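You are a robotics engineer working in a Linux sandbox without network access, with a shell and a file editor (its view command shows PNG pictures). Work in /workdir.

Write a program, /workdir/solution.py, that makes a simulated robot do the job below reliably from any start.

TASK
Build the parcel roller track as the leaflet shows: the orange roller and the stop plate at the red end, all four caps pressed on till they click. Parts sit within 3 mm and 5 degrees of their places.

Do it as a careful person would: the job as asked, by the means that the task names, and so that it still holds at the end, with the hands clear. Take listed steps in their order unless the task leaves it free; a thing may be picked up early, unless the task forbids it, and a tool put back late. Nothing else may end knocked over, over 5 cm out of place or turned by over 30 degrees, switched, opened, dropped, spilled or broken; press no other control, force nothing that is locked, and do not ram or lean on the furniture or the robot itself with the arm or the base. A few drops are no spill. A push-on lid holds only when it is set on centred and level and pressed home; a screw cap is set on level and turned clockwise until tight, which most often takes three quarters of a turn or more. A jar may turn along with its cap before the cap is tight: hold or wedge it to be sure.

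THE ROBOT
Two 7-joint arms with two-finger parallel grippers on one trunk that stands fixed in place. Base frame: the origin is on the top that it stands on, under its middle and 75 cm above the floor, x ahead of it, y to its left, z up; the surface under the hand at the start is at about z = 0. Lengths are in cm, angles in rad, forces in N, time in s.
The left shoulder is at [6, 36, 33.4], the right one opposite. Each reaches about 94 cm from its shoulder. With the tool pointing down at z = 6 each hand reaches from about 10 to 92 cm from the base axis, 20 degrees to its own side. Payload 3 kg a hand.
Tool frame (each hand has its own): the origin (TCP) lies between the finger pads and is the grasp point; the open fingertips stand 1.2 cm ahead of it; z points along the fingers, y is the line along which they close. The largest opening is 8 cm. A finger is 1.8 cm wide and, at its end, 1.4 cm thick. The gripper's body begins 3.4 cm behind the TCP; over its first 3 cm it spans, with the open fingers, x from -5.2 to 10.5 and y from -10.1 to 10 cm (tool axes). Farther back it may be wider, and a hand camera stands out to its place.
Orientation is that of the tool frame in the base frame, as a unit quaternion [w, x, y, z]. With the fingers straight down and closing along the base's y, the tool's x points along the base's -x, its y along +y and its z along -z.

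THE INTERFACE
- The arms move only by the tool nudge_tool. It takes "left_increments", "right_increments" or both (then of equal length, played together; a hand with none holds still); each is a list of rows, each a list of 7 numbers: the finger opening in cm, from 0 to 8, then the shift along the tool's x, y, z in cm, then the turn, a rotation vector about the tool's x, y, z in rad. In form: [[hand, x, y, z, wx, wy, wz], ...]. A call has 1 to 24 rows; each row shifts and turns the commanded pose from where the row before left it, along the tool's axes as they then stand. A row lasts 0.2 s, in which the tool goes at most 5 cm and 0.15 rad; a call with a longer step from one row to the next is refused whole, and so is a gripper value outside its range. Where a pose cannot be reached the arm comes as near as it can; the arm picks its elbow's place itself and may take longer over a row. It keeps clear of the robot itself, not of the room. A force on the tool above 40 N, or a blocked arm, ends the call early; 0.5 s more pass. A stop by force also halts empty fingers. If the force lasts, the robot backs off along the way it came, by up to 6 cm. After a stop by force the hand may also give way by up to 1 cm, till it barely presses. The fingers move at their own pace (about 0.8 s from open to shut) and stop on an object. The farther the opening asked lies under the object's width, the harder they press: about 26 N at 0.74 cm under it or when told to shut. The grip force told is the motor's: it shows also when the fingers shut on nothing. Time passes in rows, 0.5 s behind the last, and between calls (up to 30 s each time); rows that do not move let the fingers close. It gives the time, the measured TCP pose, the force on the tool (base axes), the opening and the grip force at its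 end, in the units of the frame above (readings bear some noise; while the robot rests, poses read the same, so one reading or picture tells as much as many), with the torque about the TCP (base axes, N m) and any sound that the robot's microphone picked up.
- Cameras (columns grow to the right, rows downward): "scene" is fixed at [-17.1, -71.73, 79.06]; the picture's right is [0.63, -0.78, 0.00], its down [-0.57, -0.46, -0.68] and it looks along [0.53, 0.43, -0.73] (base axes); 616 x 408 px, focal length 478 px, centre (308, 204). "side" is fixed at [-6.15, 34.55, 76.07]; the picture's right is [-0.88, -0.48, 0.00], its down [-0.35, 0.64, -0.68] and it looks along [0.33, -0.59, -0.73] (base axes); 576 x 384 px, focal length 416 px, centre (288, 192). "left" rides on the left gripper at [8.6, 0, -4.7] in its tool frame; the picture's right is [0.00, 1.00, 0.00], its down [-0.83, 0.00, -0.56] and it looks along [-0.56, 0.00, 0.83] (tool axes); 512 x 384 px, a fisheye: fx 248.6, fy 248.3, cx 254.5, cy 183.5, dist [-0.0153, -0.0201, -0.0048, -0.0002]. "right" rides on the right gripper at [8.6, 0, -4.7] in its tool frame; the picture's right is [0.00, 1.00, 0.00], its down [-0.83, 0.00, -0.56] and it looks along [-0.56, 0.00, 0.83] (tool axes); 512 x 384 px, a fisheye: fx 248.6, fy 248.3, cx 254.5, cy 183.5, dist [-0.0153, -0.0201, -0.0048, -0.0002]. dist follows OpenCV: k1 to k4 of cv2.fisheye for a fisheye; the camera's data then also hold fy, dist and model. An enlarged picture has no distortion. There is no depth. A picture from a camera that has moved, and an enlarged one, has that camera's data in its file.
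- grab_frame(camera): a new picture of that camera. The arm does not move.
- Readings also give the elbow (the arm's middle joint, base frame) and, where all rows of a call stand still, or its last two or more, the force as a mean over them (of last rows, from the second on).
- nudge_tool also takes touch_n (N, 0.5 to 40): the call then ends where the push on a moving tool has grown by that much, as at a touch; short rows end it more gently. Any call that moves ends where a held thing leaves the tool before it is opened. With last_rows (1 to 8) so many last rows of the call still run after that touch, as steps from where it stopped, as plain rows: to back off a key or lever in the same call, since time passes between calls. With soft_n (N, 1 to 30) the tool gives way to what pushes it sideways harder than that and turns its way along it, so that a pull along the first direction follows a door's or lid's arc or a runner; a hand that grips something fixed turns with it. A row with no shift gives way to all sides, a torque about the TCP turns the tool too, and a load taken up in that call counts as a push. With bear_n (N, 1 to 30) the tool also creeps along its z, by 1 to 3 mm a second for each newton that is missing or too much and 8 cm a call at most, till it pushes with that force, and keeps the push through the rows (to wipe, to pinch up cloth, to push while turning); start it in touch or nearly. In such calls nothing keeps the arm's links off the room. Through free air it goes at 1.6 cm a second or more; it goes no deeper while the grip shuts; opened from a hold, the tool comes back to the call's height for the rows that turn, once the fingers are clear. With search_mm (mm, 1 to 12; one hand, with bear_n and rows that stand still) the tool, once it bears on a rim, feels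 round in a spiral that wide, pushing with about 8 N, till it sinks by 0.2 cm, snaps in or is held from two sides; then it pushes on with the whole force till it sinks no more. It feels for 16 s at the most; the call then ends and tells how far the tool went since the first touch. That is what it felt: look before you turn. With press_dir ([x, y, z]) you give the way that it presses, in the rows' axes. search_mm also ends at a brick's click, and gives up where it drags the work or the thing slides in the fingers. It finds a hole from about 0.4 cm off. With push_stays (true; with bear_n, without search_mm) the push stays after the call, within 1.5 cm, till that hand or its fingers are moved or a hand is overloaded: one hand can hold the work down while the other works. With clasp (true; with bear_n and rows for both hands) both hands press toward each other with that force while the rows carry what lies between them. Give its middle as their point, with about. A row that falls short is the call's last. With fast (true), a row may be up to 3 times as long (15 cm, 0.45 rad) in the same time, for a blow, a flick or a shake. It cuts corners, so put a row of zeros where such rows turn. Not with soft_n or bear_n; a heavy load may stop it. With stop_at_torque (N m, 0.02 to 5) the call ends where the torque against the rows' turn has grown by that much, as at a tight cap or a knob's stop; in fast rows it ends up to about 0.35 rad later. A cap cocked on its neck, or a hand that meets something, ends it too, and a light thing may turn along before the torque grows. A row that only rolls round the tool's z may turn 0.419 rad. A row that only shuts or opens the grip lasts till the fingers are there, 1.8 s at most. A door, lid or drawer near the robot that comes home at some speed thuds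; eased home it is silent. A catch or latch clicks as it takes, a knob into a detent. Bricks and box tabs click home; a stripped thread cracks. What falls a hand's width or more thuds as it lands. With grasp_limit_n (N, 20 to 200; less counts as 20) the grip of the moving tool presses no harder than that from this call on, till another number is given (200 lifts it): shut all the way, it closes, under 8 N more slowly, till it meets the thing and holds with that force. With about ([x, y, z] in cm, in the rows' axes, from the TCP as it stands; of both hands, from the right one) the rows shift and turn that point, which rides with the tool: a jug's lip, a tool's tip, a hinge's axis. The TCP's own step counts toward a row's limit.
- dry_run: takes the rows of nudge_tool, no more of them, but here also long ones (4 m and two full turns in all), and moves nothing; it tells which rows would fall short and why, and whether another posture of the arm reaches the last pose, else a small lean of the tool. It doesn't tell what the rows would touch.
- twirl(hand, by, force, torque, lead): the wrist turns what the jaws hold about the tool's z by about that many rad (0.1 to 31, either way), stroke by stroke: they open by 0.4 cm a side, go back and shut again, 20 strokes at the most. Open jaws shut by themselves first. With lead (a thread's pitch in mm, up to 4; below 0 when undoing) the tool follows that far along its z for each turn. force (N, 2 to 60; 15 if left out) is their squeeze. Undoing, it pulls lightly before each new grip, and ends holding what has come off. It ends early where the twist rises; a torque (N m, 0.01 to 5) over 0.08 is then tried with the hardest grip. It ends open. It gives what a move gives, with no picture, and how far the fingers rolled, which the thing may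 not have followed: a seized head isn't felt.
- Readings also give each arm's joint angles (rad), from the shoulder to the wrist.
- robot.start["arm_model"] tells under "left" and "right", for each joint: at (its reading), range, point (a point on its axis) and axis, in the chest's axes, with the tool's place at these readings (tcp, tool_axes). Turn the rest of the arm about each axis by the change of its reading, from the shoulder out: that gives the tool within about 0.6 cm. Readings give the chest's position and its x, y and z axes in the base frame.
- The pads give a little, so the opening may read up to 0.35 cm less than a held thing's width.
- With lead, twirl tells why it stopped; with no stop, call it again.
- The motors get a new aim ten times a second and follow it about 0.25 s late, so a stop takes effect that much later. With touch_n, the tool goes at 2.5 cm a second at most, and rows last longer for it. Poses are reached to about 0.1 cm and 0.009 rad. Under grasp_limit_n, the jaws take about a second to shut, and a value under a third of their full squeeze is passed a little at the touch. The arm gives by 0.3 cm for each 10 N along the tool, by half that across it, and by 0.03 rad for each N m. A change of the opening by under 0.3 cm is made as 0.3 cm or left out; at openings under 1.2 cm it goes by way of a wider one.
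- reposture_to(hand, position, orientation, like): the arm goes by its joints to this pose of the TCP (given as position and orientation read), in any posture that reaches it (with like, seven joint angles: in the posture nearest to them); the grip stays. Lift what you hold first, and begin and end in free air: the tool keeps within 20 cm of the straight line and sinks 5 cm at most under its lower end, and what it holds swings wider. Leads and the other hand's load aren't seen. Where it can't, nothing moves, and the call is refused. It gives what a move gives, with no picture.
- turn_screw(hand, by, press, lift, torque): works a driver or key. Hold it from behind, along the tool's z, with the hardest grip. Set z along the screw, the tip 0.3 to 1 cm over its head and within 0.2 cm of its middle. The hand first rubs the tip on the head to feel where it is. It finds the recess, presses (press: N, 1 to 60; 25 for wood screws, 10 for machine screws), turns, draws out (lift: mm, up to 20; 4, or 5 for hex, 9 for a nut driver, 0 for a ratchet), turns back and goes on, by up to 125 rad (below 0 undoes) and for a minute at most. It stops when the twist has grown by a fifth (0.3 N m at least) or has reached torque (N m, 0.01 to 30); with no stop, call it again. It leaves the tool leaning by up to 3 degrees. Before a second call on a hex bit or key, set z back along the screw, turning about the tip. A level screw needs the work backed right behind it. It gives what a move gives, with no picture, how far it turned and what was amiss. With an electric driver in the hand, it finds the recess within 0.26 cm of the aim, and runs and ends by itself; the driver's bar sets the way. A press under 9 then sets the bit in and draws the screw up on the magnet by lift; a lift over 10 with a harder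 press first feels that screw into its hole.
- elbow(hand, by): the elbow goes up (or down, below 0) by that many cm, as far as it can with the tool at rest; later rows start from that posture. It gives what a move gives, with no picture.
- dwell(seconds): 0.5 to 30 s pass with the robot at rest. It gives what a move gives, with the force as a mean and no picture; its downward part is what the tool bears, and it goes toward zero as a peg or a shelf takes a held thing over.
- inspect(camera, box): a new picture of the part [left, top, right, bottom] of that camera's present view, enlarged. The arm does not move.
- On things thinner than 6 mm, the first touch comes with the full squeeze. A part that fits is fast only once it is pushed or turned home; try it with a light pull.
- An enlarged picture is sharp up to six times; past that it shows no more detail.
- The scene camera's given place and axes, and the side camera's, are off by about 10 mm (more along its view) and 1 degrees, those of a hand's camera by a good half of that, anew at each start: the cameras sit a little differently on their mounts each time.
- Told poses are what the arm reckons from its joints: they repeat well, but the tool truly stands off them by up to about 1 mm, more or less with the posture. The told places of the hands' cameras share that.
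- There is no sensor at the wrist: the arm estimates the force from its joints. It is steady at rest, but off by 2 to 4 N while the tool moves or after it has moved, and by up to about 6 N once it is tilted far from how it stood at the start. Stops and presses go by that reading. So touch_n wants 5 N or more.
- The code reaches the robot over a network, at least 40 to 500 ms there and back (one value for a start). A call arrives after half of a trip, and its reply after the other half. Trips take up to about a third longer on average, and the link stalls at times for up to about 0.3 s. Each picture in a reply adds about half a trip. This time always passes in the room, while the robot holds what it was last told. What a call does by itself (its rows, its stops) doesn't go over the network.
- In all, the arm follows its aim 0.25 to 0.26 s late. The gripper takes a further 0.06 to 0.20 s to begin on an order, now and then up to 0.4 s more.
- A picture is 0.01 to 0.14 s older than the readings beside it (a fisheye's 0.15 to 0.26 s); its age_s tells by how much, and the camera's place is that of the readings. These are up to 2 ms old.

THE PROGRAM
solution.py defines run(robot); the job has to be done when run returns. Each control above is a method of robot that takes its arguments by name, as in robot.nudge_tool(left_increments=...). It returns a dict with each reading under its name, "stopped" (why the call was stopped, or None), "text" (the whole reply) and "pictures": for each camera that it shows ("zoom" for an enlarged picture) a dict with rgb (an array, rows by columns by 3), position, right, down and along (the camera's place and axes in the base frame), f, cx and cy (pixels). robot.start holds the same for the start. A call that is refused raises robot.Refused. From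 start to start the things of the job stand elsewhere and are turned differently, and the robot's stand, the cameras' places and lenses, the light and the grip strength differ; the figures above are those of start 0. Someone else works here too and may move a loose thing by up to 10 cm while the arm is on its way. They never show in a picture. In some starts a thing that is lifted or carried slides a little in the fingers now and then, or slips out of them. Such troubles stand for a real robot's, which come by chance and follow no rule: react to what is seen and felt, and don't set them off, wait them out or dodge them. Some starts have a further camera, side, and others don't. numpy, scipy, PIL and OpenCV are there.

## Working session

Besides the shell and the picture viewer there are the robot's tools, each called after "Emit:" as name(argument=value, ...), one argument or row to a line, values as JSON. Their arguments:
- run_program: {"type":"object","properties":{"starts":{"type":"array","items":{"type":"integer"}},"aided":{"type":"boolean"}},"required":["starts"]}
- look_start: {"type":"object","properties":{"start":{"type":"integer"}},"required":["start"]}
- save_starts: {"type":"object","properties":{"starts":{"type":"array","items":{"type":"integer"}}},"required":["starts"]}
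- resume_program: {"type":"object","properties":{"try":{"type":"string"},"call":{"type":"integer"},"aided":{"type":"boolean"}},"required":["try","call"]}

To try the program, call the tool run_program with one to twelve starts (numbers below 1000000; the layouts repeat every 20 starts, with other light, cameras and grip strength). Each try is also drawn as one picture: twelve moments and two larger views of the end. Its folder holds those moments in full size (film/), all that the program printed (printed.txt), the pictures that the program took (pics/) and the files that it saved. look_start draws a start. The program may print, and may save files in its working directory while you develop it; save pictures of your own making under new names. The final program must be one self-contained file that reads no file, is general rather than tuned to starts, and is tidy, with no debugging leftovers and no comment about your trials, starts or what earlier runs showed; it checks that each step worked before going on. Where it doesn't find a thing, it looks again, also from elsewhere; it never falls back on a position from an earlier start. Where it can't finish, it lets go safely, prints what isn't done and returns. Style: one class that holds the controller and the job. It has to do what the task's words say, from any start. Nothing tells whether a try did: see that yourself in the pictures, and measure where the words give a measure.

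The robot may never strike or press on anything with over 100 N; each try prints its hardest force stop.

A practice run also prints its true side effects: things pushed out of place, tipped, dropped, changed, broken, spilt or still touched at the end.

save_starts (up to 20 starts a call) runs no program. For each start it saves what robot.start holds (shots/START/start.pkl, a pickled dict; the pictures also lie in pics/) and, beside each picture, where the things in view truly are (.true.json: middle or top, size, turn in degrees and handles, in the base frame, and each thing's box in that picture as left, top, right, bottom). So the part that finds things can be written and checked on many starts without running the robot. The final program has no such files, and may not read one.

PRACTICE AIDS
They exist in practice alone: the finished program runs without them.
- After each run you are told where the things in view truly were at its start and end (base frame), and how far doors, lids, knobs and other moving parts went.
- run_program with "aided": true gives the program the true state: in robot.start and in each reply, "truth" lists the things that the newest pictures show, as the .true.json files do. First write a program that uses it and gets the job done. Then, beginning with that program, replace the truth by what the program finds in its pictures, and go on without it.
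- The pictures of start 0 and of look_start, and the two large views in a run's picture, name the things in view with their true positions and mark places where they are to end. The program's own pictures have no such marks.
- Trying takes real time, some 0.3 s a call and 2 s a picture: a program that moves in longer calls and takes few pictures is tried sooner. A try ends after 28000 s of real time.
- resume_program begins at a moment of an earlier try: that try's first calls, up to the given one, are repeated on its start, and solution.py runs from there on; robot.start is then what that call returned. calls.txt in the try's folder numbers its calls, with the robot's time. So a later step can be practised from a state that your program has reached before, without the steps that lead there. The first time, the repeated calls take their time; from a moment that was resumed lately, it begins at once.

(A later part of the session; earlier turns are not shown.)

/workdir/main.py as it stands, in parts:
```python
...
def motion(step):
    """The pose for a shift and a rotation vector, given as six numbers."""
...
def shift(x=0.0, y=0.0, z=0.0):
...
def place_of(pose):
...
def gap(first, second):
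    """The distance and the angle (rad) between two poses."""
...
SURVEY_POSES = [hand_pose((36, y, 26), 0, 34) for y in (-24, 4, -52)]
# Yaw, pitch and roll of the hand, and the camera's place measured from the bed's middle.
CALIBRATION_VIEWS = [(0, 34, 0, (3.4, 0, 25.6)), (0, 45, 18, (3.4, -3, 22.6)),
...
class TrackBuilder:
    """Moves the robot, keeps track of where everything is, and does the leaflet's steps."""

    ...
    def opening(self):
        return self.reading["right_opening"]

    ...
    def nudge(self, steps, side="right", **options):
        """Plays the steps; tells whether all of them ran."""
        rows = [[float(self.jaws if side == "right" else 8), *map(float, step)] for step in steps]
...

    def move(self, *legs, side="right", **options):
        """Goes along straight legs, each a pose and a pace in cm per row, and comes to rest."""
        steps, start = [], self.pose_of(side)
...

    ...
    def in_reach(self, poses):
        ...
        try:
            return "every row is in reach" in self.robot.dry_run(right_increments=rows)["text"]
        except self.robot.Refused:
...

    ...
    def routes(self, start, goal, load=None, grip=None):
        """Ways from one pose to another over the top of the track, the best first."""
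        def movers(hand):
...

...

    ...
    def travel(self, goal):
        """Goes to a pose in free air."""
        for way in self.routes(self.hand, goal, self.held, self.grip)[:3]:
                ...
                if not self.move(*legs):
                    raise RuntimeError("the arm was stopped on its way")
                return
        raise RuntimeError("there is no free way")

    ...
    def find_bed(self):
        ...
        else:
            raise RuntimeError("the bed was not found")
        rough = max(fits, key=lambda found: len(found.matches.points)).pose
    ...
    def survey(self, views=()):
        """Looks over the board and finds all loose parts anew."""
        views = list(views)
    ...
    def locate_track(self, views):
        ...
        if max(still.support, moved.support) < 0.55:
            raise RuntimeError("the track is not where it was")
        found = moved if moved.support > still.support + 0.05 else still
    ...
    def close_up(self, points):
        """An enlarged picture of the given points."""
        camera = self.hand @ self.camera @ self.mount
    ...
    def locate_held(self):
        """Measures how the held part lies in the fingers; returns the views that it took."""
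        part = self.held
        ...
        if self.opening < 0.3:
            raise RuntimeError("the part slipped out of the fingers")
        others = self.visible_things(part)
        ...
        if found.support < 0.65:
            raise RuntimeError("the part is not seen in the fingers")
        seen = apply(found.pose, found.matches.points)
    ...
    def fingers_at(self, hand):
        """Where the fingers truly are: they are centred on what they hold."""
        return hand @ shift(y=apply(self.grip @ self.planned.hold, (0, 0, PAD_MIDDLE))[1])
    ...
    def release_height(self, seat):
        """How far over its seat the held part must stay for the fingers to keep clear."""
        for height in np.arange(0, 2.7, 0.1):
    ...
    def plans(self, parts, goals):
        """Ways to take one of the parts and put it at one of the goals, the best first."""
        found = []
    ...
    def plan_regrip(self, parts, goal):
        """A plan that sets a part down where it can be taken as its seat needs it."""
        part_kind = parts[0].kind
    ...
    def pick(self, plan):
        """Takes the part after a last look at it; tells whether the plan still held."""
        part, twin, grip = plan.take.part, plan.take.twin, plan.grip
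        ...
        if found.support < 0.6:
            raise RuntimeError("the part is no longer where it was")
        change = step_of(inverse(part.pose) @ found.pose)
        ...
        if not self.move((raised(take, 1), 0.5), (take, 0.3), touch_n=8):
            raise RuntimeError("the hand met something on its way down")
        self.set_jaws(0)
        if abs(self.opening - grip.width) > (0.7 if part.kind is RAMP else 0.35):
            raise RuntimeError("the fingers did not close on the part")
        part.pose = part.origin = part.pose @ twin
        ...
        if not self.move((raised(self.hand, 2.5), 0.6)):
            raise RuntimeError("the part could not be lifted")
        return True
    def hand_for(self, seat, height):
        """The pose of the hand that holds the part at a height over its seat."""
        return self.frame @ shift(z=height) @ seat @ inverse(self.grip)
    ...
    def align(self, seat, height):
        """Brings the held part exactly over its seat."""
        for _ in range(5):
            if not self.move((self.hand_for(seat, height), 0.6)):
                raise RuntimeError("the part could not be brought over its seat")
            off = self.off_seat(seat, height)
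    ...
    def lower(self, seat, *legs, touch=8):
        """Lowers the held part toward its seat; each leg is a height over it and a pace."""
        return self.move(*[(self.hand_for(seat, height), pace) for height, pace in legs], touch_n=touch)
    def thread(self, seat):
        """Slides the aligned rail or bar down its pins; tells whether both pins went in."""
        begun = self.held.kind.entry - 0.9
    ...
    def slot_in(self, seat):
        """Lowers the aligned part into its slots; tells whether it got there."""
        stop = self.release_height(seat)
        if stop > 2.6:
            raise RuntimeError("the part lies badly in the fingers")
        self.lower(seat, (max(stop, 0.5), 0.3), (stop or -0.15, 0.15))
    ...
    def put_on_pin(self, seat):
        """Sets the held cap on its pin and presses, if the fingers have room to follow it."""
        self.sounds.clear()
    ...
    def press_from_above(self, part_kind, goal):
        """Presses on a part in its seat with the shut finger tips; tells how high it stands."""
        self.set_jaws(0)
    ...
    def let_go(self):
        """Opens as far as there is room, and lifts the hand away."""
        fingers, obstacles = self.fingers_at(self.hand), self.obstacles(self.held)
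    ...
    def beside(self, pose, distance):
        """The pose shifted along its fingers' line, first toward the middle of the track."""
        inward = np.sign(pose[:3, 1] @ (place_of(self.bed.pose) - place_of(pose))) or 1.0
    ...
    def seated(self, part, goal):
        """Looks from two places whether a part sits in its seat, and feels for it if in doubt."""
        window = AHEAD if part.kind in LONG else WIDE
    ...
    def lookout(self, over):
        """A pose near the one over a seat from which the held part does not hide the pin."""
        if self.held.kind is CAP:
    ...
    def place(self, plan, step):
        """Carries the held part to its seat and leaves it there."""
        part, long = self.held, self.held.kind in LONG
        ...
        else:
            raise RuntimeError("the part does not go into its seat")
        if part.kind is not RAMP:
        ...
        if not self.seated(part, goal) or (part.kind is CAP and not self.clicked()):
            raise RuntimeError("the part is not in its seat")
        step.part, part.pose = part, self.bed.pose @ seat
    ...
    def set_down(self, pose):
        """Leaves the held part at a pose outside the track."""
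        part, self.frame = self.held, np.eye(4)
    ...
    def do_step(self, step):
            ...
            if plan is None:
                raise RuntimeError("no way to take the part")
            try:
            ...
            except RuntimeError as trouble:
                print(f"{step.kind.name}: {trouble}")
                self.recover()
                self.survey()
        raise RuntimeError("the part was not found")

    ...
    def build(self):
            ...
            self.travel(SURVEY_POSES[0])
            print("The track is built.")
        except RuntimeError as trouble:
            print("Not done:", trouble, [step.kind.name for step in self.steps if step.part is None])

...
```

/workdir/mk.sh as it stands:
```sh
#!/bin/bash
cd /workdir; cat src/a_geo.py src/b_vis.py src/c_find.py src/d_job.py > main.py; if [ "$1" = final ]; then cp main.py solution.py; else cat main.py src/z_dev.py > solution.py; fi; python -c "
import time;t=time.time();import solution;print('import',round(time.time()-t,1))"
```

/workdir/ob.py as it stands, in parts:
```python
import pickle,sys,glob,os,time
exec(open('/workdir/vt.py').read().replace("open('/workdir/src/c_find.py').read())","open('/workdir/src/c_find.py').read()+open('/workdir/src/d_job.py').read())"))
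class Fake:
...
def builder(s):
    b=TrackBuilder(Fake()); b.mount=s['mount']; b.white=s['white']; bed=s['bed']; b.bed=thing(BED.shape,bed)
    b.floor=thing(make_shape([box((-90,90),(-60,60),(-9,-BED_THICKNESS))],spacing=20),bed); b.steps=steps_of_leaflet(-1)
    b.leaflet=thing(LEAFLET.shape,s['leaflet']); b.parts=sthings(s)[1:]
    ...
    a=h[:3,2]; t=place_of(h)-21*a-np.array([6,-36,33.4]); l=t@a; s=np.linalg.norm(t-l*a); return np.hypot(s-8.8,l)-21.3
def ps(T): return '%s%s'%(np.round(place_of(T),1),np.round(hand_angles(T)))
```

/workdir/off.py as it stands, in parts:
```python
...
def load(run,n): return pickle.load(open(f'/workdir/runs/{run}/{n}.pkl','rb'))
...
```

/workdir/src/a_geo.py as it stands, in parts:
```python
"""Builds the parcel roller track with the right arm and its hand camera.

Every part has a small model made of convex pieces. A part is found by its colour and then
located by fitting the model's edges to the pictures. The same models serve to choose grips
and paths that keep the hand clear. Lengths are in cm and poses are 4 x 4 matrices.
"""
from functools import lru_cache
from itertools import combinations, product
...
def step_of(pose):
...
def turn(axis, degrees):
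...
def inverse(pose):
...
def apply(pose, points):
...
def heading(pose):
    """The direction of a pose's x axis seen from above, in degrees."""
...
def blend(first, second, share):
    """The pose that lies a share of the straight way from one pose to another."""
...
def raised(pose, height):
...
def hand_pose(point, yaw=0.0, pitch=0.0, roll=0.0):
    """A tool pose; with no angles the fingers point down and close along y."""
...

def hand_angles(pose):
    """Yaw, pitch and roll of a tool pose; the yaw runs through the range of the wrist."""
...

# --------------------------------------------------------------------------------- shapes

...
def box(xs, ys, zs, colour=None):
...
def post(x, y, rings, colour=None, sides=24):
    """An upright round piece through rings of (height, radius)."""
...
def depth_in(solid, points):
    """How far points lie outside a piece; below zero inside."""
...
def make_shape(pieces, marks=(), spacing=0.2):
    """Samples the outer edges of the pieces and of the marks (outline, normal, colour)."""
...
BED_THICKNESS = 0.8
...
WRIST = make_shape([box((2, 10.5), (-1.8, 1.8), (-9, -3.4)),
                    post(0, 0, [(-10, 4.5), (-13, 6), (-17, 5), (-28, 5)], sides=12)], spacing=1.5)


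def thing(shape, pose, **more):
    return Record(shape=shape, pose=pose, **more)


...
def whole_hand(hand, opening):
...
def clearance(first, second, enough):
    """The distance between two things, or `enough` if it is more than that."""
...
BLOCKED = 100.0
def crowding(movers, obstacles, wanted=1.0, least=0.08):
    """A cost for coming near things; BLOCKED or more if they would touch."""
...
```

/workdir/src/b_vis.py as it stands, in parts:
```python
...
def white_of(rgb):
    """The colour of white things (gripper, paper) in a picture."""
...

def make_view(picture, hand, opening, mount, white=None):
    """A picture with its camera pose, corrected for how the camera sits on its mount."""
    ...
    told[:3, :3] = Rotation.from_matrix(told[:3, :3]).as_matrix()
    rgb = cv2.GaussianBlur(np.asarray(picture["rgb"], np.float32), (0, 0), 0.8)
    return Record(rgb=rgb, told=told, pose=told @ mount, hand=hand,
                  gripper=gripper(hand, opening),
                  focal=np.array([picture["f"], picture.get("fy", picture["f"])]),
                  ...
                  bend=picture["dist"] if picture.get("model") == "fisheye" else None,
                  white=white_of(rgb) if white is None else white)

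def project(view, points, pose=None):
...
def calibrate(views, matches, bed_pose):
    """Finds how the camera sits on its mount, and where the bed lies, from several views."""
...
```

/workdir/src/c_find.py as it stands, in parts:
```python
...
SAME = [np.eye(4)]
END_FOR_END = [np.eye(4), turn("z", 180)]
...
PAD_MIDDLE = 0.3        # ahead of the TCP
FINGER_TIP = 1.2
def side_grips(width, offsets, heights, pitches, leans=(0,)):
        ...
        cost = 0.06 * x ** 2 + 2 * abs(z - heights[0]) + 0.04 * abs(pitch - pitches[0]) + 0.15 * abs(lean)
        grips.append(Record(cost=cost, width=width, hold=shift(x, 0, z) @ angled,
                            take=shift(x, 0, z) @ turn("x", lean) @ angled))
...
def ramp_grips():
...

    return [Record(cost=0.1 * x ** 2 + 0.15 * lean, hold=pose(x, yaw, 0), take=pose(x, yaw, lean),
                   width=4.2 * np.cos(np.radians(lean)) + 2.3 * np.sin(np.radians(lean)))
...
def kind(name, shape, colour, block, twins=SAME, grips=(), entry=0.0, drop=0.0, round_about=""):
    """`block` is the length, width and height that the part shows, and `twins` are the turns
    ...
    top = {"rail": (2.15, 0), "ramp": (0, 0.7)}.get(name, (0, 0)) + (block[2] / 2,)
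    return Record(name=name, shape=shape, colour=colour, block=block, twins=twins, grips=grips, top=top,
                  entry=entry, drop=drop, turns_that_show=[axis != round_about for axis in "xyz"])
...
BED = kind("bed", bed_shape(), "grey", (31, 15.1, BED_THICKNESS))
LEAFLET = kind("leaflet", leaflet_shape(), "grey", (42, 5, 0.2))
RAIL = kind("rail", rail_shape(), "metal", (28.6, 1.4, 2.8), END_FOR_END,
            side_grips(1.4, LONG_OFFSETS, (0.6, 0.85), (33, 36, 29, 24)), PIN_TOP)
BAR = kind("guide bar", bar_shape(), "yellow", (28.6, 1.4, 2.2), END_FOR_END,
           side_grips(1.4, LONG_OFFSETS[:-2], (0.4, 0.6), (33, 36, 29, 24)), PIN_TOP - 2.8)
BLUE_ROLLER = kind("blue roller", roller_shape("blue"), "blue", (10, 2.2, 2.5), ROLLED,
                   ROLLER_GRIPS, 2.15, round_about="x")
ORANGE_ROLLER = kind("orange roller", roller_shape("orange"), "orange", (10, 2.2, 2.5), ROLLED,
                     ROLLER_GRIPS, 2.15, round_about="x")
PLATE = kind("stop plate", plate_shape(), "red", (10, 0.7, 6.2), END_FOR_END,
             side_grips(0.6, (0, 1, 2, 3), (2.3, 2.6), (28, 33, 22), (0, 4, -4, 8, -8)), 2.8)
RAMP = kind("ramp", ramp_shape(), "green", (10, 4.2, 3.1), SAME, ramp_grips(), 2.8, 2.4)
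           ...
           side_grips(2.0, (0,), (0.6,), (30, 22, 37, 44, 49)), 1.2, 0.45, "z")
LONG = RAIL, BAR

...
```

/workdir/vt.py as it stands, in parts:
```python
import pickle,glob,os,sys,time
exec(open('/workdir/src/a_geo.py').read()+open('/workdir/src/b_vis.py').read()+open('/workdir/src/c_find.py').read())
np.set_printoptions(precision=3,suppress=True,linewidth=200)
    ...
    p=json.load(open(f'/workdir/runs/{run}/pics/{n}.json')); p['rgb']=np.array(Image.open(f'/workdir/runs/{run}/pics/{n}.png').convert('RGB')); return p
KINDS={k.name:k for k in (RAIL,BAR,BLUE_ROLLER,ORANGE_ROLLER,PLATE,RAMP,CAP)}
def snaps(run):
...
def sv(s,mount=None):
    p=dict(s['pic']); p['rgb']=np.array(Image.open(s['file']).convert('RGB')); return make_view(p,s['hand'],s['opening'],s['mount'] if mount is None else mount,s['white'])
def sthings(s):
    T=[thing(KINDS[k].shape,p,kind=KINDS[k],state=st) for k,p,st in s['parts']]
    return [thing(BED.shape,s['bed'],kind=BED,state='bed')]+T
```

```bash
cd /workdir && awk '/workable_plan guide bar.29.77/{f=1} f' runs/020_start1/log.txt | grep "locate_\|thread\|TOUCH" | cut -c1-170 | head -20; python - <<'EOF'
import pickle,numpy as np
np.set_printoptions(precision=2,suppress=True,linewidth=200)
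for k in (0,1,3,7):
    s=pickle.load(open(f'shots/{k}/start.pkl','rb'))
    print(k,s['chest position'],s['left_position'],s['right_position'],np.array(s['arm_model']['left']['point'][1]),np.array(s['arm_model']['right']['point'][1]))
print(np.array(s['arm_model']['left']['range']).T); print(np.array(s['arm_model']['right']['range']).T)
print(np.array(s['arm_model']['left']['axis']))
EOF
cat kin.py | head -40
```

```text
locate_held 1.00/173 1.00/173 1.00/173 0.99/282 guide bar[27.08 -23.69 9.96] y89.7 t0.6 grip[0.96 0.08 1.56][0.3 23.6 0.4] T[27.2, -23.7, 10.2] y90.0 t0 
locate_track 0.70/219 0.70/219 0.82/230 [23.56 -23.87 1.31] y-90.1 t0.1 
  #504 657s [29.51 -22.45 8.91][90 23 1] F[-0 1 -2] op1.39 J[0.2 -0.1 0.4 2.9 -0.5 0.6 -0.5] stopped in row 9 (right hand): TOUCH
locate_held 0.96/160 0.96/162 0.96/161 0.97/266 guide bar[29.41 -23.95 7.91] y89.8 t0.3 grip[0.98 0.09 1.52][0.2 23.4 0.3] T[29.5, -24.0, 8.1] y90.0 t1 
thread False h2.71 
locate_held 1.00/181 1.00/181 0.99/179 0.98/287 guide bar[29.40 -23.90 9.89] y89.8 t0.8 grip[1.00 0.12 1.57][-0.1 23.3 -0.3] T[29.5, -23.9, 10.1] y90.0 t1 
locate_track 0.70/230 0.70/228 0.89/179 [23.58 -23.85 1.36] y-90.1 t0.1 
  #515 667s [29.66 -22.37 9.38][90 23 -0] F[0 2 -1] op1.39 J[0.2 -0.1 0.4 2.9 -0.5 0.6 -0.5] stopped in row 6 (right hand): TOUCH
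locate_held 1.00/181 1.00/181 1.00/181 0.98/286 guide bar[29.55 -23.89 8.39] y89.6 t0.3 grip[1.00 0.11 1.51][0.2 23.5 0.2] T[29.6, -23.9, 8.6] y90.0 t0 
thread False h3.14 
locate_held 1.00/181 1.00/181 1.00/180 0.96/279 guide bar[29.54 -23.88 9.96] y90.2 t0.2 grip[1.00 0.10 1.47][0.1 23.6 -0.1] T[29.6, -23.9, 10.1] y90.0 t0 
locate_track 0.69/225 0.69/223 0.80/148 [23.58 -23.84 1.36] y-90.2 t0.1 
  #526 677s [29.62 -22.13 9.40][90 24 0] F[-0 0 1] op1.39 J[0.2 -0.1 0.4 2.9 -0.5 0.6 -0.5] stopped in row 6 (right hand): TOUCH
locate_held 1.00/172 1.00/172 1.00/172 1.00/282 guide bar[29.55 -23.62 8.49] y89.7 t0.3 grip[1.00 0.07 1.43][0.3 23.6 0.4] T[29.6, -23.7, 8.6] y90.0 t0 
thread False h3.24 
locate_held 0.96/158 0.97/162 0.97/150 0.97/278 guide bar[29.42 -23.77 10.01] y89.7 t0.9 grip[1.04 0.09 1.38][0.1 23.8 -0.2] T[29.5, -23.8, 10.1] y90.0 t1 
locate_track 0.72/244 0.72/247 0.88/180 [23.56 -23.85 1.37] y-90.1 t0.1 
locate_held 1.00/164 1.00/164 1.00/167 0.99/283 guide bar[29.42 -24.04 7.65] y89.9 t1.2 grip[0.99 0.11 1.45][0.3 22.5 -0.0] T[29.5, -24.1, 7.8] y90.0 t1 
thread True h-0.09 
0 [0.01, -0.0, 33.4] [48.51, 0.53, 27.35] [36.91, -37.76, 31.4] [ 6. 36.  0.] [  6. -36.   0.]
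1 [0.02, -0.0, 33.4] [48.51, -1.76, 31.62] [32.61, -42.0, 31.65] [ 6. 36.  0.] [  6. -36.   0.]
3 [0.01, -0.0, 33.39] [48.53, 0.8, 29.17] [44.94, -49.91, 26.61] [ 6. 36.  0.] [  6. -36.   0.]
7 [-0.01, 0.01, 33.4] [55.57, -6.74, 29.1] [36.4, -48.73, 33.14] [ 6. 36.  0.] [  6. -36.   0.]
[[-2.86 -1.73 -2.86  0.1  -2.86 -0.58 -3.65]
 [ 2.86  1.73  2.86  3.04  2.86  3.12  2.08]]
[[-2.86 -1.73 -2.86  0.1  -2.86 -0.58 -3.65]
 [ 2.86  1.73  2.86  3.04  2.86  3.12  2.08]]
[[ 0.    0.   -1.  ]
 [ 0.59  0.8   0.  ]
 [-0.28  0.21 -0.94]
 [ 0.66  0.75 -0.03]
 [-0.66  0.59  0.46]
 [ 0.67  0.74  0.  ]
 [ 0.   -0.    1.  ]]
import pickle, numpy as np
from lib0 import *
from scipy.optimize import least_squares
np.set_printoptions(precision=3,suppress=True,linewidth=170)
st=pickle.load(open('shots/0/start.pkl','rb'))
AM=st['arm_model']; CH=np.array(st['chest position'])
if __name__=='__main__':
    print(st.keys()); print(AM['right']); print(st['text'])
def fk(h,q,joints=False):
    m=AM[h]; R=np.eye(3); t=np.zeros(3); pts=[]
    for i in range(7):
        a=np.array(m['axis'][i]); a/=np.linalg.norm(a); p=np.array(m['point'][i])
        pts.append(R@p+t+CH)
        Ri=Rot.from_rotvec(a*(q[i]-m['at'][i])).as_matrix()
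        t=t+R@(p-Ri@p); R=R@Ri
    out=(R@np.array(m['tcp'])+t+CH, R@np.array(m['tool_axes']).T)
    return (*out,np.array(pts)) if joints else out
def ik(h,p,R,q0,fix=None):
    lo,hi=np.array(AM[h]['range']).T
    def res(q):
        pp,RR=fk(h,q); r=np.r_[pp-p,20*Rot.from_matrix(RR@R.T).as_rotvec(),0.01*(q-q0)]
        return r if fix is None else np.r_[r,20*(q[fix[0]]-fix[1])]
    r=least_squares(res,np.clip(q0,lo+1e-3,hi-1e-3),bounds=(lo,hi)); return r.x,np.linalg.norm(r.fun[:6])
```

View /workdir/runs/020_start3/film.png

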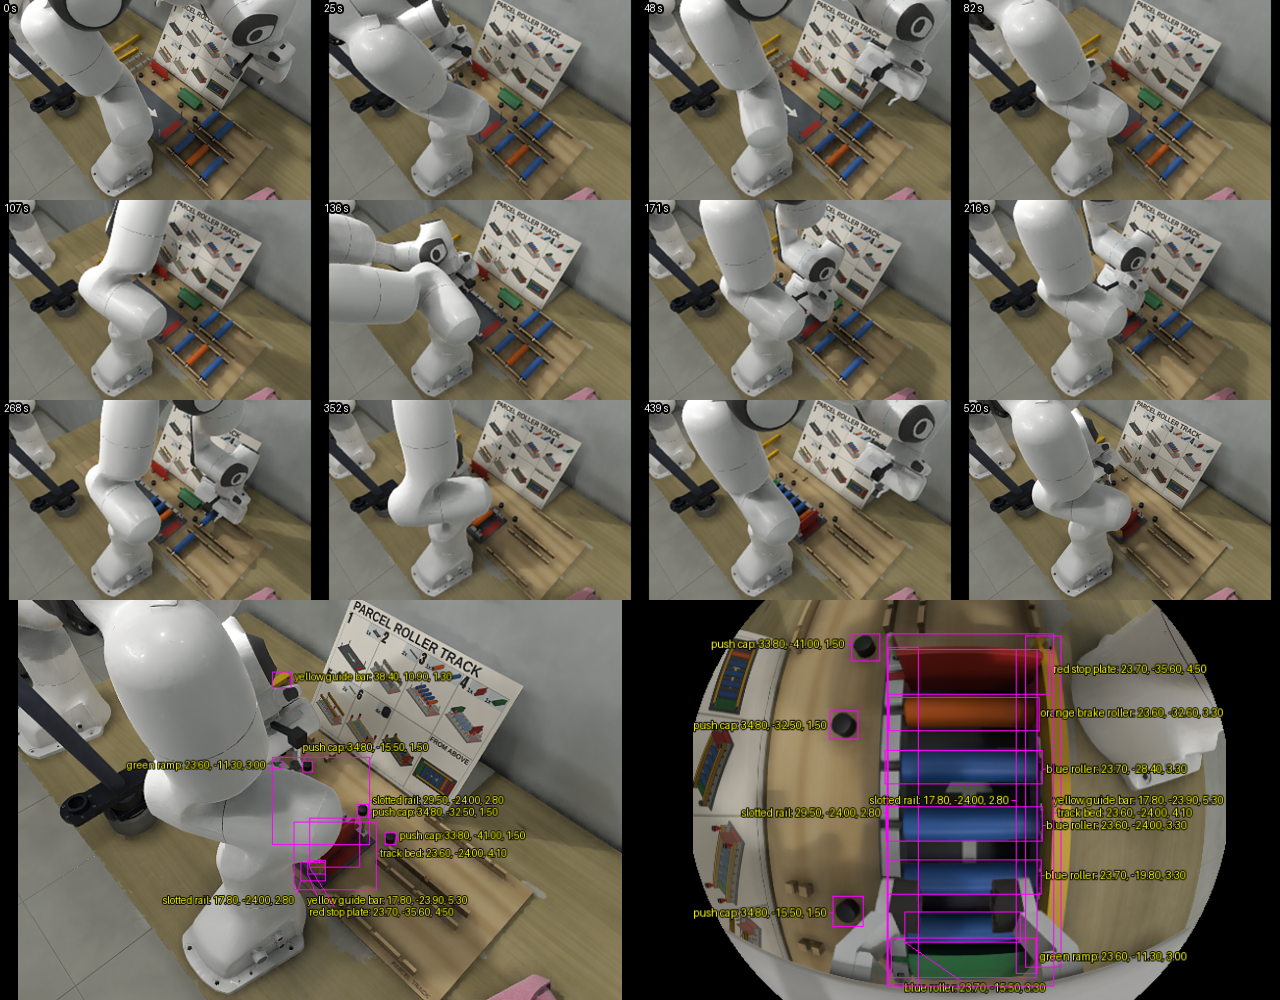

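```bash
cd /workdir && cat > t5.py <<'EOF'
exec(open('/workdir/vt.py').read())
def P(o):
    T=shift(*o['right_position']); T[:3,:3]=Rotation.from_quat(np.roll(o['right_orientation'],-1)).as_matrix(); return T
E=[];K=[]
for run in ['020_start0','020_start1','020_start3','020_start7']:
    C=pickle.load(open(f'runs/{run}/calls.pkl','rb')); prev=P(C[0][2]); last=None
    for n,k,o in C[1:]:
        if isinstance(o,str) or 'right_position' not in o or n=='dry_run': continue
        cur=P(o)
        if n=='nudge_tool' and 'right_increments' in k:
            T=prev.copy()
            for r in k['right_increments']: T=T@motion(np.array(r[1:]))
            e=np.r_[place_of(cur)-place_of(T),Rotation.from_matrix(cur[:3,:3]@T[:3,:3].T).as_rotvec()*13.4]
            d=gap(prev,T)[0]
            ok=not o['stopped'] and 'bear_n' not in k and np.abs(e).max()<.6 and d>1e-6
            if ok: E.append((d,'touch_n' in k,e,last,o['right_joint angles'][3])); last=e
            elif d>1e-6: last=None
        prev=cur
for name,f in [('short',lambda x:x[0]<.3),('mid',lambda x:.3<=x[0]<3 and not x[1]),('touch',lambda x:x[1]),('long',lambda x:x[0]>=3 and not x[1]),('J4>2.97',lambda x:x[4]>2.97),('J4<2.7',lambda x:x[4]<2.7)]:
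    L=[x for x in E if f(x)]; e=np.array([x[2] for x in L]); M=[x for x in L if x[3] is not None]
    a=np.array([x[2] for x in M]); b=np.array([x[3] for x in M])
    print(name,len(L),'mean',e.mean(0),'sd',e.std(0),'lag',np.array([np.corrcoef(a[:,i],b[:,i])[0,1] for i in range(6)]).round(2))
EOF
python t5.py
```

```text
short 43 mean [ 0.005  0.008  0.001 -0.003  0.005 -0.003] sd [0.037 0.035 0.042 0.039 0.051 0.052] lag [-0.44 -0.55 -0.63 -0.4  -0.3  -0.42]
mid 190 mean [ 0.001  0.     0.001 -0.003 -0.007 -0.001] sd [0.046 0.04  0.038 0.037 0.04  0.041] lag [-0.2  -0.42 -0.12 -0.26 -0.15 -0.22]
touch 80 mean [ 0.006 -0.004  0.019  0.009  0.001 -0.008] sd [0.045 0.037 0.057 0.047 0.05  0.041] lag [-0.33 -0.38 -0.36 -0.41 -0.25 -0.06]
long 292 mean [-0.004 -0.003 -0.006 -0.002  0.002  0.001] sd [0.062 0.046 0.068 0.034 0.038 0.037] lag [-0.15 -0.32 -0.21 -0.15 -0.29 -0.15]
J4>2.97 159 mean [-0.005  0.     0.001  0.    -0.002  0.001] sd [0.053 0.039 0.059 0.037 0.046 0.041] lag [-0.21 -0.37 -0.28 -0.28 -0.4  -0.17]
J4<2.7 231 mean [ 0.004 -0.001  0.     0.    -0.004 -0.   ] sd [0.059 0.044 0.062 0.039 0.043 0.04 ] lag [-0.17 -0.3  -0.14 -0.27 -0.09 -0.16]
```

```bash
cd /workdir && cat > t6.py <<'EOF'
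exec(open('/workdir/vt.py').read())
def P(o):
    T=shift(*o['right_position']); T[:3,:3]=Rotation.from_quat(np.roll(o['right_orientation'],-1)).as_matrix(); return T
R={}
for run in ['020_start0','020_start1','020_start3','020_start7']:
    C=pickle.load(open(f'runs/{run}/calls.pkl','rb')); T=P(C[0][2]); age=0; shown=0
    for n,k,o in C[1:]:
        if isinstance(o,str) or 'right_position' not in o or n=='dry_run': continue
        cur=P(o)
        if n=='nudge_tool' and 'right_increments' in k:
            for r in k['right_increments']: T=T@motion(np.array(r[1:]))
            if o['stopped'] and run.endswith('7') and shown<2: print(o['stopped'],'|',[l for l in o['text'].split('\n') if 'command' in l]); shown+=1
            if o['stopped'] or 'bear_n' in k or 'out of reach' in o['text']: T=cur; age=0; continue
            age+=1; e=np.r_[place_of(cur)-place_of(T),Rotation.from_matrix(cur[:3,:3]@T[:3,:3].T).as_rotvec()*13.4]
            R.setdefault(min(age//3,6),[]).append(e)
        elif n=='reposture_to': T=cur; age=0
        elif n=='dwell' and age: R.setdefault('dwell',[]).append(np.r_[place_of(cur)-place_of(T),Rotation.from_matrix(cur[:3,:3]@T[:3,:3].T).as_rotvec()*13.4])
for a in R: e=np.array(R[a]); print(a,len(e),1.48*np.median(np.abs(e),0))
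EOF
python t6.py
```

```text
stopped in row 17 (right hand): the force on the tool changed by as much as was asked; the commanded pose now lies on the row's line, as far along as the tool got | ["stopped in row 17 (right hand): the force on the tool changed by as much as was asked; the commanded pose now lies on the row's line, as far along as the tool got"]
stopped in row 18 (right hand): the force on the tool changed by as much as was asked; the commanded pose now lies on the row's line, as far along as the tool got | ["stopped in row 18 (right hand): the force on the tool changed by as much as was asked; the commanded pose now lies on the row's line, as far along as the tool got"]
0 148 [0.03  0.031 0.029 0.018 0.022 0.019]
dwell 303 [0.058 0.051 0.044 0.032 0.028 0.037]
1 163 [0.055 0.048 0.049 0.038 0.031 0.038]
2 134 [0.055 0.056 0.053 0.058 0.042 0.051]
3 105 [0.053 0.052 0.053 0.041 0.036 0.052]
4 56 [0.086 0.053 0.041 0.029 0.047 0.053]
5 45 [0.067 0.067 0.041 0.026 0.05  0.03 ]
6 61 [0.104 0.064 0.045 0.038 0.044 0.041]
```

```bash
cd /workdir && mkdir -p old && cp -r src old/src_020 && cat > src/d_job.py <<'EOF'


# -------------------------------------------------------------------------------- the job

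WIDE = (96, 0, 416, 320)            # parts of a hand camera's view to enlarge
AHEAD = (96, 0, 416, 160)
SURVEY_POSES = [hand_pose((36, y, 26), 0, 34) for y in (-24, 4, -52)]
OUTER_POSES = [hand_pose((x, y, 30), yaw, 34) for x, y, yaw in
               ((46, 18, 0), (26, 12, 60), (22, -12, 70), (26, -66, -45), (46, -68, 0))]
# Yaw, pitch and roll of the right hand, and the camera's place measured from the bed's middle.
CALIBRATION_VIEWS = [(0, 34, 0, (3.4, 0, 25.6)), (0, 45, 18, (3.4, -3, 22.6)),
                     (30, 20, -20, (0.4, 9, 26.6)), (95, 34, 0, (2.4, 2, 25.6)),
                     (100, 58, 0, (0.4, 10, 22.6)), (70, 30, 22, (8.4, 0, 24.6))]
MEETING_PLACES = (33, 2, 20), (30, 0, 27)
PARKED_JOINTS = [-0.9, -0.5, 0.0, 2.3, 0.0, 1.2, -0.1]
WALL_AT = 64.0
BOARD_TOP = 0.6
JAW_ROOMS = 1.1, 0.5                # openings beyond a part's width when taking it
LET_GO = 0.5                        # and the least when letting go of it
REST = np.zeros(6)                  # a step that does not move


class TrackBuilder:
    """Moves the robot, keeps track of where everything is, and does the leaflet's steps."""

    def __init__(self, robot):
        self.robot, self.reading = robot, robot.start
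        self.arms = self.right, self.left = self.make_arm("right", 1), self.make_arm("left", -1)
        self.arm = self.right           # the one that is at work
        self.sounds, self.at_rest = [], True
        self.bed = self.leaflet = None
        self.frame = None               # the bed's pose as the working hand last saw it
        self.parts, self.steps, self.free_spots = [], [], []
        columns = [post(arm.shoulder[0] - 1, arm.shoulder[1], [(0, 7.5), (40, 7.5)], sides=12)
                   for arm in self.arms]
        self.room = [thing(make_shape([solid], spacing=3), np.eye(4)) for solid in (
            *columns, post(0, 0, [(0, 5.5), (40, 5.5)], sides=12),
            box((WALL_AT, WALL_AT + 20), (-100, 100), (0, 80)))]

    def make_arm(self, side, mirror):
        start = self.robot.start
        arm = Record(
            side=side, mirror=mirror, jaws=8.0, white=None,
            shoulder=np.add(start["chest position"], start["arm_model"][side]["point"][1]),
            park=hand_pose((28, -66 * mirror, 36), -45 * mirror, 15),
            offset=np.eye(4),           # makes the poses of both arms agree
            mount=np.eye(4),            # how the camera sits off its told place
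            aside=0.0,                  # how far the fingers stand off the tool, along its y
            held=None, planned=None,    # the part in the fingers and the grip chosen for it
            grip=None)                  # the part's pose in the tool frame
        arm.fisheye = make_view(start["pictures"][side], arm, self.pose_of(arm), 8.0)
        arm.camera = inverse(self.pose_of(arm)) @ arm.fisheye.told
        return arm

    # ---- the arms

    def pose_of(self, arm):
        pose = shift(*self.reading[arm.side + "_position"])
        quaternion = np.roll(self.reading[arm.side + "_orientation"], -1)
        pose[:3, :3] = Rotation.from_quat(quaternion).as_matrix()
        return arm.offset @ pose

    @property
    def hand(self):
        return self.pose_of(self.arm)

    @property
    def opening(self):
        return self.reading[self.arm.side + "_opening"]

    @property
    def held(self):
        return self.arm.held

    def other(self, arm):
        return self.left if arm is self.right else self.right

    def take_reading(self, reply):
        self.reading = reply
        for line in reply["text"].splitlines():
            if line.startswith("heard"):
                self.sounds += re.findall("snap|click|pop", line)
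        for arm in self.arms:
            if arm.held is not None:
                arm.held.pose = self.pose_of(arm) @ arm.grip

    def nudge(self, steps, **options):
        """Plays the steps; tells whether all of them ran."""
        self.at_rest = False
        for first in range(0, len(steps), 24):
            self.take_reading(self.robot.nudge_tool(**rows(self.arm, steps[first:first + 24]), **options))
            if self.reading["stopped"] or "out of reach" in self.reading["text"]:
                return False
        return True

    def move(self, *legs, **options):
        """Goes along straight legs, each a pose and a pace in cm per row, and comes to rest."""
        poses = [self.hand]
        for goal, pace in legs:
            start = poses[-1]
            distance, angle = gap(start, goal)
            count = int(np.ceil(max(distance / pace, angle / min(0.13, 0.05 * pace), 1)))
            poses += [blend(start, goal, k / count) for k in range(1, count + 1)]
        return self.nudge(steps_along(poses) + [REST], **options)

    def set_jaws(self, opening):
        self.arm.jaws = min(8.0, max(0.0, opening))
        self.nudge([REST])

    def in_reach(self, poses, other_poses=()):
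        """Whether the working hand can go through its poses, and then the other through its own."""
        steps = steps_along([self.hand, *poses])
        trial = rows(self.arm, steps + [REST] * len(other_poses))
        if len(other_poses):
            other = self.other(self.arm)
            trial.update(rows(other, [REST] * len(steps) + steps_along([self.pose_of(other), *other_poses])))
        try:
            return "every row is in reach" in self.robot.dry_run(**trial)["text"]
        except self.robot.Refused:
            return False

    def obstacles(self, without=None, floor=BOARD_TOP):
        level = floor - BOARD_TOP - BED_THICKNESS
        ground = [thing(GROUND, self.bed.pose @ shift(z=level))] if self.bed is not None else []
        return self.visible_things(without) + ground + self.room

    def routes(self, arm, start, goal, load=None, grip=None, avoid=()):
        """Ways from one pose to another over the top of the track, the best first."""
        def movers(hand):
            carried = [thing(load.shape, hand @ grip)] if load is not None else []
            return whole_hand(hand, arm.jaws if load is None else 2.0) + carried

        def aloft(hand):
            return raised(hand, max(0.0, BOARD_TOP + 8.8 - min(map(lowest, movers(hand)))))

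        obstacles = self.obstacles(load) + list(avoid)
        first, last = aloft(start), aloft(goal)
        found = []
        for out, up in ((0, 0), (4, 0), (8, 0), (-5, 0), (0, 6), (5, 6), (-5, 8)):
            way = [first]
            for share in (0.25, 0.5, 0.75):
                point = place_of(first) * (1 - share) + place_of(last) * share + (out, 0, up)
                angles = hand_angles(arm, first) * (1 - share) + hand_angles(arm, last) * share
                way.append(aloft(hand_pose(point, *angles)))
            way.append(last)
            checks = [blend(a, b, share) for a, b in zip(way, way[1:]) for share in (0.5, 1)][:-1]
            cost = 0.15 * (abs(out) + up) + max(strain(arm, hand) for hand in checks)
            if found and cost > min(known for known, _ in found) + 1:
                continue
            cost += max(crowding(movers(hand), obstacles, 1.2, 0.3) for hand in checks)
            if cost < BLOCKED:
                found.append((cost, way + [goal]))
        return [way for _, way in sorted(found, key=lambda pair: pair[0])]

    def travel(self, goal):
        """Goes to a pose in free air."""
        arm, other = self.arm, self.other(self.arm)
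        avoid = whole_hand(self.pose_of(other), self.reading[other.side + "_opening"])
        for way in self.routes(arm, self.hand, goal, arm.held, arm.grip, avoid)[:3]:
            if self.in_reach(way):
                pace = 4.0 if arm.held is None else 3.0
                legs = [(way[0], 2.0)] + [(pose, pace) for pose in way[1:-1]] + [(goal, 2.0)]
                if not self.move(*legs):
                    raise RuntimeError("the arm was stopped on its way")
                return
        raise RuntimeError("there is no free way")

    def park(self):
        """Takes the working arm aside, and brings its elbow back up if that has wandered."""
        side = self.arm.side
        if gap(self.hand, self.arm.park)[0] > 1:
            self.travel(self.arm.park)
        if abs(self.reading[side + "_joint angles"][2]) > 0.9:
            with suppress(self.robot.Refused):
                self.take_reading(self.robot.reposture_to(
                    hand=side, position=self.reading[side + "_position"],
                    orientation=self.reading[side + "_orientation"], like=PARKED_JOINTS))

    def use(self, arm):
        if arm is not self.arm:
            self.park()
            self.arm = arm

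    # ---- the eyes

    def look(self, window=None):
        if not self.at_rest:
            self.take_reading(self.robot.dwell(seconds=0.5))
            self.at_rest = True
        side = self.arm.side
        if window is None:
            picture = self.robot.grab_frame(camera=side)["pictures"][side]
        else:
            picture = self.robot.inspect(camera=side, box=list(window))["pictures"]["zoom"]
        view = make_view(picture, self.arm, self.hand, self.opening)
        self.arm.white = view.white
        return view

    def close_up(self, points):
        """An enlarged picture of the given points."""
        fisheye, camera = self.arm.fisheye, self.hand @ self.arm.camera @ self.arm.mount
        pixels = project(fisheye, points, camera)
        local = apply(inverse(camera), points)
        beyond = max(0.0, (-local[:, 1] / local[:, 2]).max() - 0.8)     # over the upper border
        low, high = pixels.min(axis=0) - 14, pixels.max(axis=0) + 14
        middle, half = (low + high) / 2, np.maximum((high - low) / 2, 42)
        half[0] = min(160, max(half[0], 170 * beyond))
        size = np.array(fisheye.rgb.shape[1::-1])
        low = np.clip(middle - half, 0, size - 8)
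        high = np.clip(np.minimum(middle + half, high + 20), low + 8, size)
        return self.look(map(int, [*low, *high]))

    def viewpoint(self, camera, yaw, pitch=34, roll=0):
        """The pose of the hand that puts its camera at a place."""
        return hand_pose(camera, yaw, pitch, roll) @ shift(*-place_of(self.arm.camera))

    def visible_things(self, *without):
        known = [self.bed, self.leaflet, *self.parts]
        return [item for item in known if item is not None and not among(item, without)]

    def find_bed(self):
        """The rough pose of the bed, with its red end."""
        for pose in SURVEY_POSES + OUTER_POSES:
            self.travel(pose)
            view = self.look()
            guesses = [place @ flip @ shift(z=BED_THICKNESS / 2) for flip in END_FOR_END
                       for place in block_places([view], BED.colour, BED.block, BOARD_TOP, [], 2)]
            fits = [fit([view], [thing(BED.shape, guess)], [], (0.8, 0.8, 0.5, 0.015, 0.015, 0.04))
                    for guess in guesses]
            fits = [found for found in fits if found.support > 0.7]
            if fits:
                rough = max(fits, key=lambda found: found.merit).pose
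                return shift(*rough[:2, 3], BOARD_TOP + BED_THICKNESS) @ turn("z", heading(rough))
        raise RuntimeError("the bed was not found")

    def calibrate_on(self, bed):
        """Calibrates the working hand's camera; returns the bed's exact pose and the views."""
        arm, views = self.arm, []
        goals = [self.viewpoint(place_of(bed) + camera, arm.mirror * yaw, pitch, arm.mirror * roll)
                 for yaw, pitch, roll, camera in CALIBRATION_VIEWS]
        self.travel(goals[0])
        for goal in goals:
            if self.in_reach([goal]) and self.move((goal, 4.0)):
                views.append(self.look((96, 24, 416, 344)))
        for spread in ((1, 1, 0.6, 0.015, 0.015, 0.03), (0.1, 0.1, 0.1, 0.003, 0.003, 0.003)):
            fits = [(view, fit([view], [thing(BED.shape, bed)], [], spread)) for view in views]
            fits = [(view, found.matches) for view, found in fits if found.support > 0.6]
            if len(fits) < 4:
                raise RuntimeError("a hand camera could not be calibrated")
            arm.mount, bed = calibrate(*zip(*fits), bed)
            for view in views:
                view.pose = view.told @ arm.mount
        return bed, views

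    def set_up(self):
        """Finds the bed, calibrates both hands on it, and finds the parts."""
        self.move((raised(self.hand, 5), 4.0), (self.right.park, 4.0))
        self.arm = self.left
        self.move((hand_pose((42, 20, 36)), 4.0), (self.left.park, 4.0))
        self.use(self.right)
        bed, views = self.calibrate_on(self.find_bed())
        self.bed = thing(BED.shape, bed)
        self.steps = steps_of_leaflet(np.sign(apply(inverse(bed), self.right.shoulder)[1]))
        self.survey(views)
        self.use(self.left)
        self.left.offset = shift(*(place_of(bed) - place_of(self.calibrate_on(bed)[0])))

    def built(self):
        return [step.part for step in self.steps if step.part is not None]

    def loose(self, part_kind):
        return [part for part in self.parts if part.kind is part_kind and not among(part, self.built())]

    def missing(self, part_kind):
        return sum(step.kind is part_kind for step in self.steps) - \
            sum(part.kind is part_kind for part in self.parts)

    def has_room(self, part):
        """Whether a part can be where it seems to be."""
        return lowest(part) > -0.45 and all(clearance(part, other, 0) > -0.35 for other in self.visible_things())

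    def find_leaflet(self, views):
        for place in block_places(views, LEAFLET.colour, LEAFLET.block, 0.0, [self.bed], 2):
            foot = place @ turn("z", 180 * (place[:2, 1] @ place[:2, 3] < 0)) @ shift(y=-2.5)
            found = fit(best_views(views, place_of(foot), 4), [thing(LEAFLET.shape, foot)],
                        [self.bed], (0.8, 0.8, 0.1, 0.01, 0.01, 0.04))
            if found.support > 0.7:
                self.leaflet = thing(LEAFLET.shape, found.pose)
                return

    def find_upright(self, views, part_kind):
        """Adds the parts of one kind that plainly stand upright on the board."""
        others = self.visible_things()
        floor = self.bed.pose[2, 3] - BED_THICKNESS + 0.1
        fits = []
        for place in block_places(views, part_kind.colour, part_kind.block, floor, others,
                                  self.missing(part_kind) + 2):
            near = best_views(views, place_of(place), 4)
            found = max((fit(near, [thing(part_kind.shape, place @ way)], others,
                             (0.4, 0.4, 0.25, 0.003, 0.003, 0.04))
                         for way in (END_FOR_END if part_kind is RAMP else SAME)),
                        key=lambda found: found.support)
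            if found.support > 0.6 and abs(found.pose[2, 3] - place[2, 3]) < 0.45:
                fits.append(found)
        for found in sorted(fits, key=lambda found: -found.support):
            part = thing(part_kind.shape, found.pose, kind=part_kind)
            if self.missing(part_kind) and self.has_room(part):
                self.parts.append(part)

    def survey(self, views=()):
        """Looks over the board and finds all loose parts anew."""
        self.use(self.right)
        views = list(views)
        for pose in sorted(SURVEY_POSES, key=lambda pose: pose[1, 3], reverse=self.hand[1, 3] > -24):
            self.travel(pose)
            views.append(self.look())
        self.parts = self.built()
        self.find_leaflet(views)
        for part_kind in KINDS:
            if self.missing(part_kind):
                self.find_upright(views, part_kind)

    def locate_track(self, views, guides):
        """Checks where the track is; returns the bed's pose as the bed and the guides show it."""
        track = [self.bed, *self.built()]
        others = self.visible_things(*track)
        still, moved = (fit(views[:1], track, others, (size, size, 0.02, 3e-4, 3e-4, size / 20))
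                        for size in (0.08, 0.6))
        if max(still.support, moved.support) < 0.5:
            raise RuntimeError("the track is not where it was")
        found = moved if moved.support > still.support + 0.05 else still
        if misfit(BED, found.pose, self.bed.pose).max() > 0.2:
            for item in track:
                item.pose = found.move @ item.pose
        body = [self.bed, *guides]
        found = fit(views, body, self.visible_things(*body), (0.07, 0.07, 0.02, 3e-4, 3e-4, 0.003))
        return found.pose if found.support > 0.5 else self.bed.pose

    def locate_held(self):
        """Measures how the held part lies in the fingers; returns the views that it took."""
        arm, part = self.arm, self.held
        views = [self.look(AHEAD if part.kind in LONG else WIDE)]
        if self.opening < 0.3:
            raise RuntimeError("the part slipped out of the fingers")
        others = self.visible_things(part)
        nominal = inverse(arm.planned.hold)
        pads = self.hand @ shift(z=PAD_MIDDLE) @ turn("y", arm.planned.pitch)
        grips, lean = [arm.grip], 0.001     # the pads line up with all but the ramp
        if part.kind is RAMP:
            grips, lean = [arm.grip, inverse(arm.planned.take)], 0.08
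        found = None
        for wide, grip in product((0.5, 1, 3), grips):
            spread = np.array([0.25, 0.06, 0.25, lean, 0.05, 0.006]) * wide
            other = fit(views, [thing(part.shape, self.hand @ grip)], others, spread, pads)
            if found is None or other.merit > found.merit + 0.04 * abs(found.merit) + 2:
                found = other
        if found.support < 0.6:
            raise RuntimeError("the part is not seen in the fingers")
        seen = apply(found.pose, found.matches.points)
        ahead = project(views[0], seen)[:, 1]
        ends = [ahead < ahead.min() + 60, ahead > ahead.max() - 60]
        views += [self.close_up(seen[end]) for end in ([slice(None)] if part.kind is CAP else ends)]
        fine = fit(views, [thing(part.shape, found.pose)], others,
                   (0.1, 0.04, 0.1, lean / 5, 0.02, 0.004), pads)
        change = step_of(inverse(self.hand @ nominal) @ (fine if fine.support > 0.55 else found).pose)
        change[3:] *= part.kind.turns_that_show
        arm.grip = nominal @ motion(change)
        part.pose = self.hand @ arm.grip
        return views

    def fingers_at(self, hand):
        """Where the fingers truly are: they are centred on what they hold."""
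        return hand @ shift(y=apply(self.arm.grip @ self.arm.planned.hold, (0, 0, PAD_MIDDLE))[1])

    # ---- choosing an arm and a grip

    def ways_to_take(self, arm, parts, grip):
        ways = []
        for part in parts:
            obstacles = self.obstacles(floor=0.0 if lowest(part) < BOARD_TOP / 2 else BOARD_TOP)
            for twin in part.kind.twins:
                hand = part.pose @ twin @ grip.take
                cost = strain(arm, hand) + 3 * abs(hand[2, 1])
                for room in JAW_ROOMS if cost < 8 and hand[2, 2] < -0.4 else ():
                    crowded = crowding(whole_hand(hand, grip.width + room), obstacles)
                    if crowded < BLOCKED:
                        ways.append(Record(cost=cost + crowded, part=part, twin=twin, hand=hand,
                                           opening=grip.width + room))
                        break
                    cost += 1
        return sorted(ways, key=lambda way: way.cost)[:3]

    def ways_to_put(self, arm, parts, goals, grip):
        part_kind, ways = parts[0].kind, []
        obstacles = self.obstacles(parts[0] if len(parts) == 1 else None)
        for goal, twin in product(goals, part_kind.twins):
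            hand = goal @ twin @ grip.hold
            cost = strain(arm, hand) + strain(arm, raised(hand, part_kind.entry)) + 3 * abs(hand[2, 1])
            heights = {0, part_kind.drop * self.on_track(goal)}
            for height in sorted(heights) if cost < 12 and hand[2, 2] < -0.4 else ():
                crowded = crowding(whole_hand(raised(hand, height), grip.width + LET_GO), obstacles)
                if crowded < BLOCKED:
                    ways.append(Record(cost=cost + crowded, pose=goal @ twin, hand=raised(hand, height)))
                    break
                cost += 2
        return sorted(ways, key=lambda way: way.cost)[:4]

    def plans(self, parts, goals, grips):
        """Ways to take one of the parts and put it at one of the goals, the best first."""
        found = []
        for arm, grip in product(self.arms, grips):
            takes = self.ways_to_take(arm, parts, grip)
            for take, put in product(takes, self.ways_to_put(arm, parts, goals, grip) if takes else ()):
                cost = grip.cost + take.cost + put.cost + 1.0 * (arm is not self.arm)
                found.append(Record(cost=cost, arm=arm, grip=grip, take=take, put=put, handover=None))
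        return sorted(found, key=lambda plan: plan.cost)

    def way_through(self, plan, goal):
        """The poses through which the working hand takes the part and carries it to a goal."""
        take = plan.take.hand
        there = self.routes(self.arm, self.hand, raised(take, 6))
        on = self.routes(self.arm, take, goal, plan.take.part, inverse(plan.take.twin @ plan.grip.hold))
        return [*there[0], take, *on[0]] if there and on else None

    def workable_plan(self, parts, goals, grips):
        """The best plan for which an arm has a free way."""
        refused = []
        for plan in self.plans(parts, goals, grips):
            take, put = plan.take.hand, plan.put.hand
            if len(refused) > 16:
                break
            if any(arm is plan.arm and np.less(gap(hand, other), (0.4, 0.04)).all()
                   for hand in (take, put) for arm, other in refused):
                continue
            self.use(plan.arm)
            way = self.way_through(plan, raised(put, plan.take.part.kind.entry + 1.3))
            if way and self.in_reach([*way, put]):
                return plan
            refused.append((plan.arm, put if way and self.in_reach(way[:7]) else take))
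        return None

    def spots_for(self, parts):
        """Lists of poses, one for each free spot, in which a part may be set down."""
        part_kind = parts[0].kind
        others = self.visible_things(parts[0] if len(parts) == 1 else None)
        ways = [turn("z", angle) @ rest for angle in ((0,) if part_kind in LONG else (0, 90, 180, 270))
                for rest in part_kind.rests[:2 if part_kind is CAP else 1]]
        for spot in self.free_spots:
            poses = [raised(spot @ way, -lowest(thing(part_kind.shape, way))) for way in ways]
            poses = [pose for pose in poses
                     if crowding([thing(part_kind.shape, pose)], others, 2.0, 1.0) < BLOCKED]
            if poses:
                yield poses

    def plan_regrip(self, parts, goal):
        """A plan that sets a part down where it can be taken as its seat needs it."""
        part_kind = parts[0].kind
        for poses in self.spots_for(parts):
            poses = [pose for pose in poses if self.plans([thing(part_kind.shape, pose, kind=part_kind)],
                                                         [goal], part_kind.grips)]
            grips = part_kind.grips + part_kind.spare_grips
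            plan = self.workable_plan(parts, poses, grips) if poses else None
            if plan is not None:
                return plan
        return None

    def on_track(self, pose):
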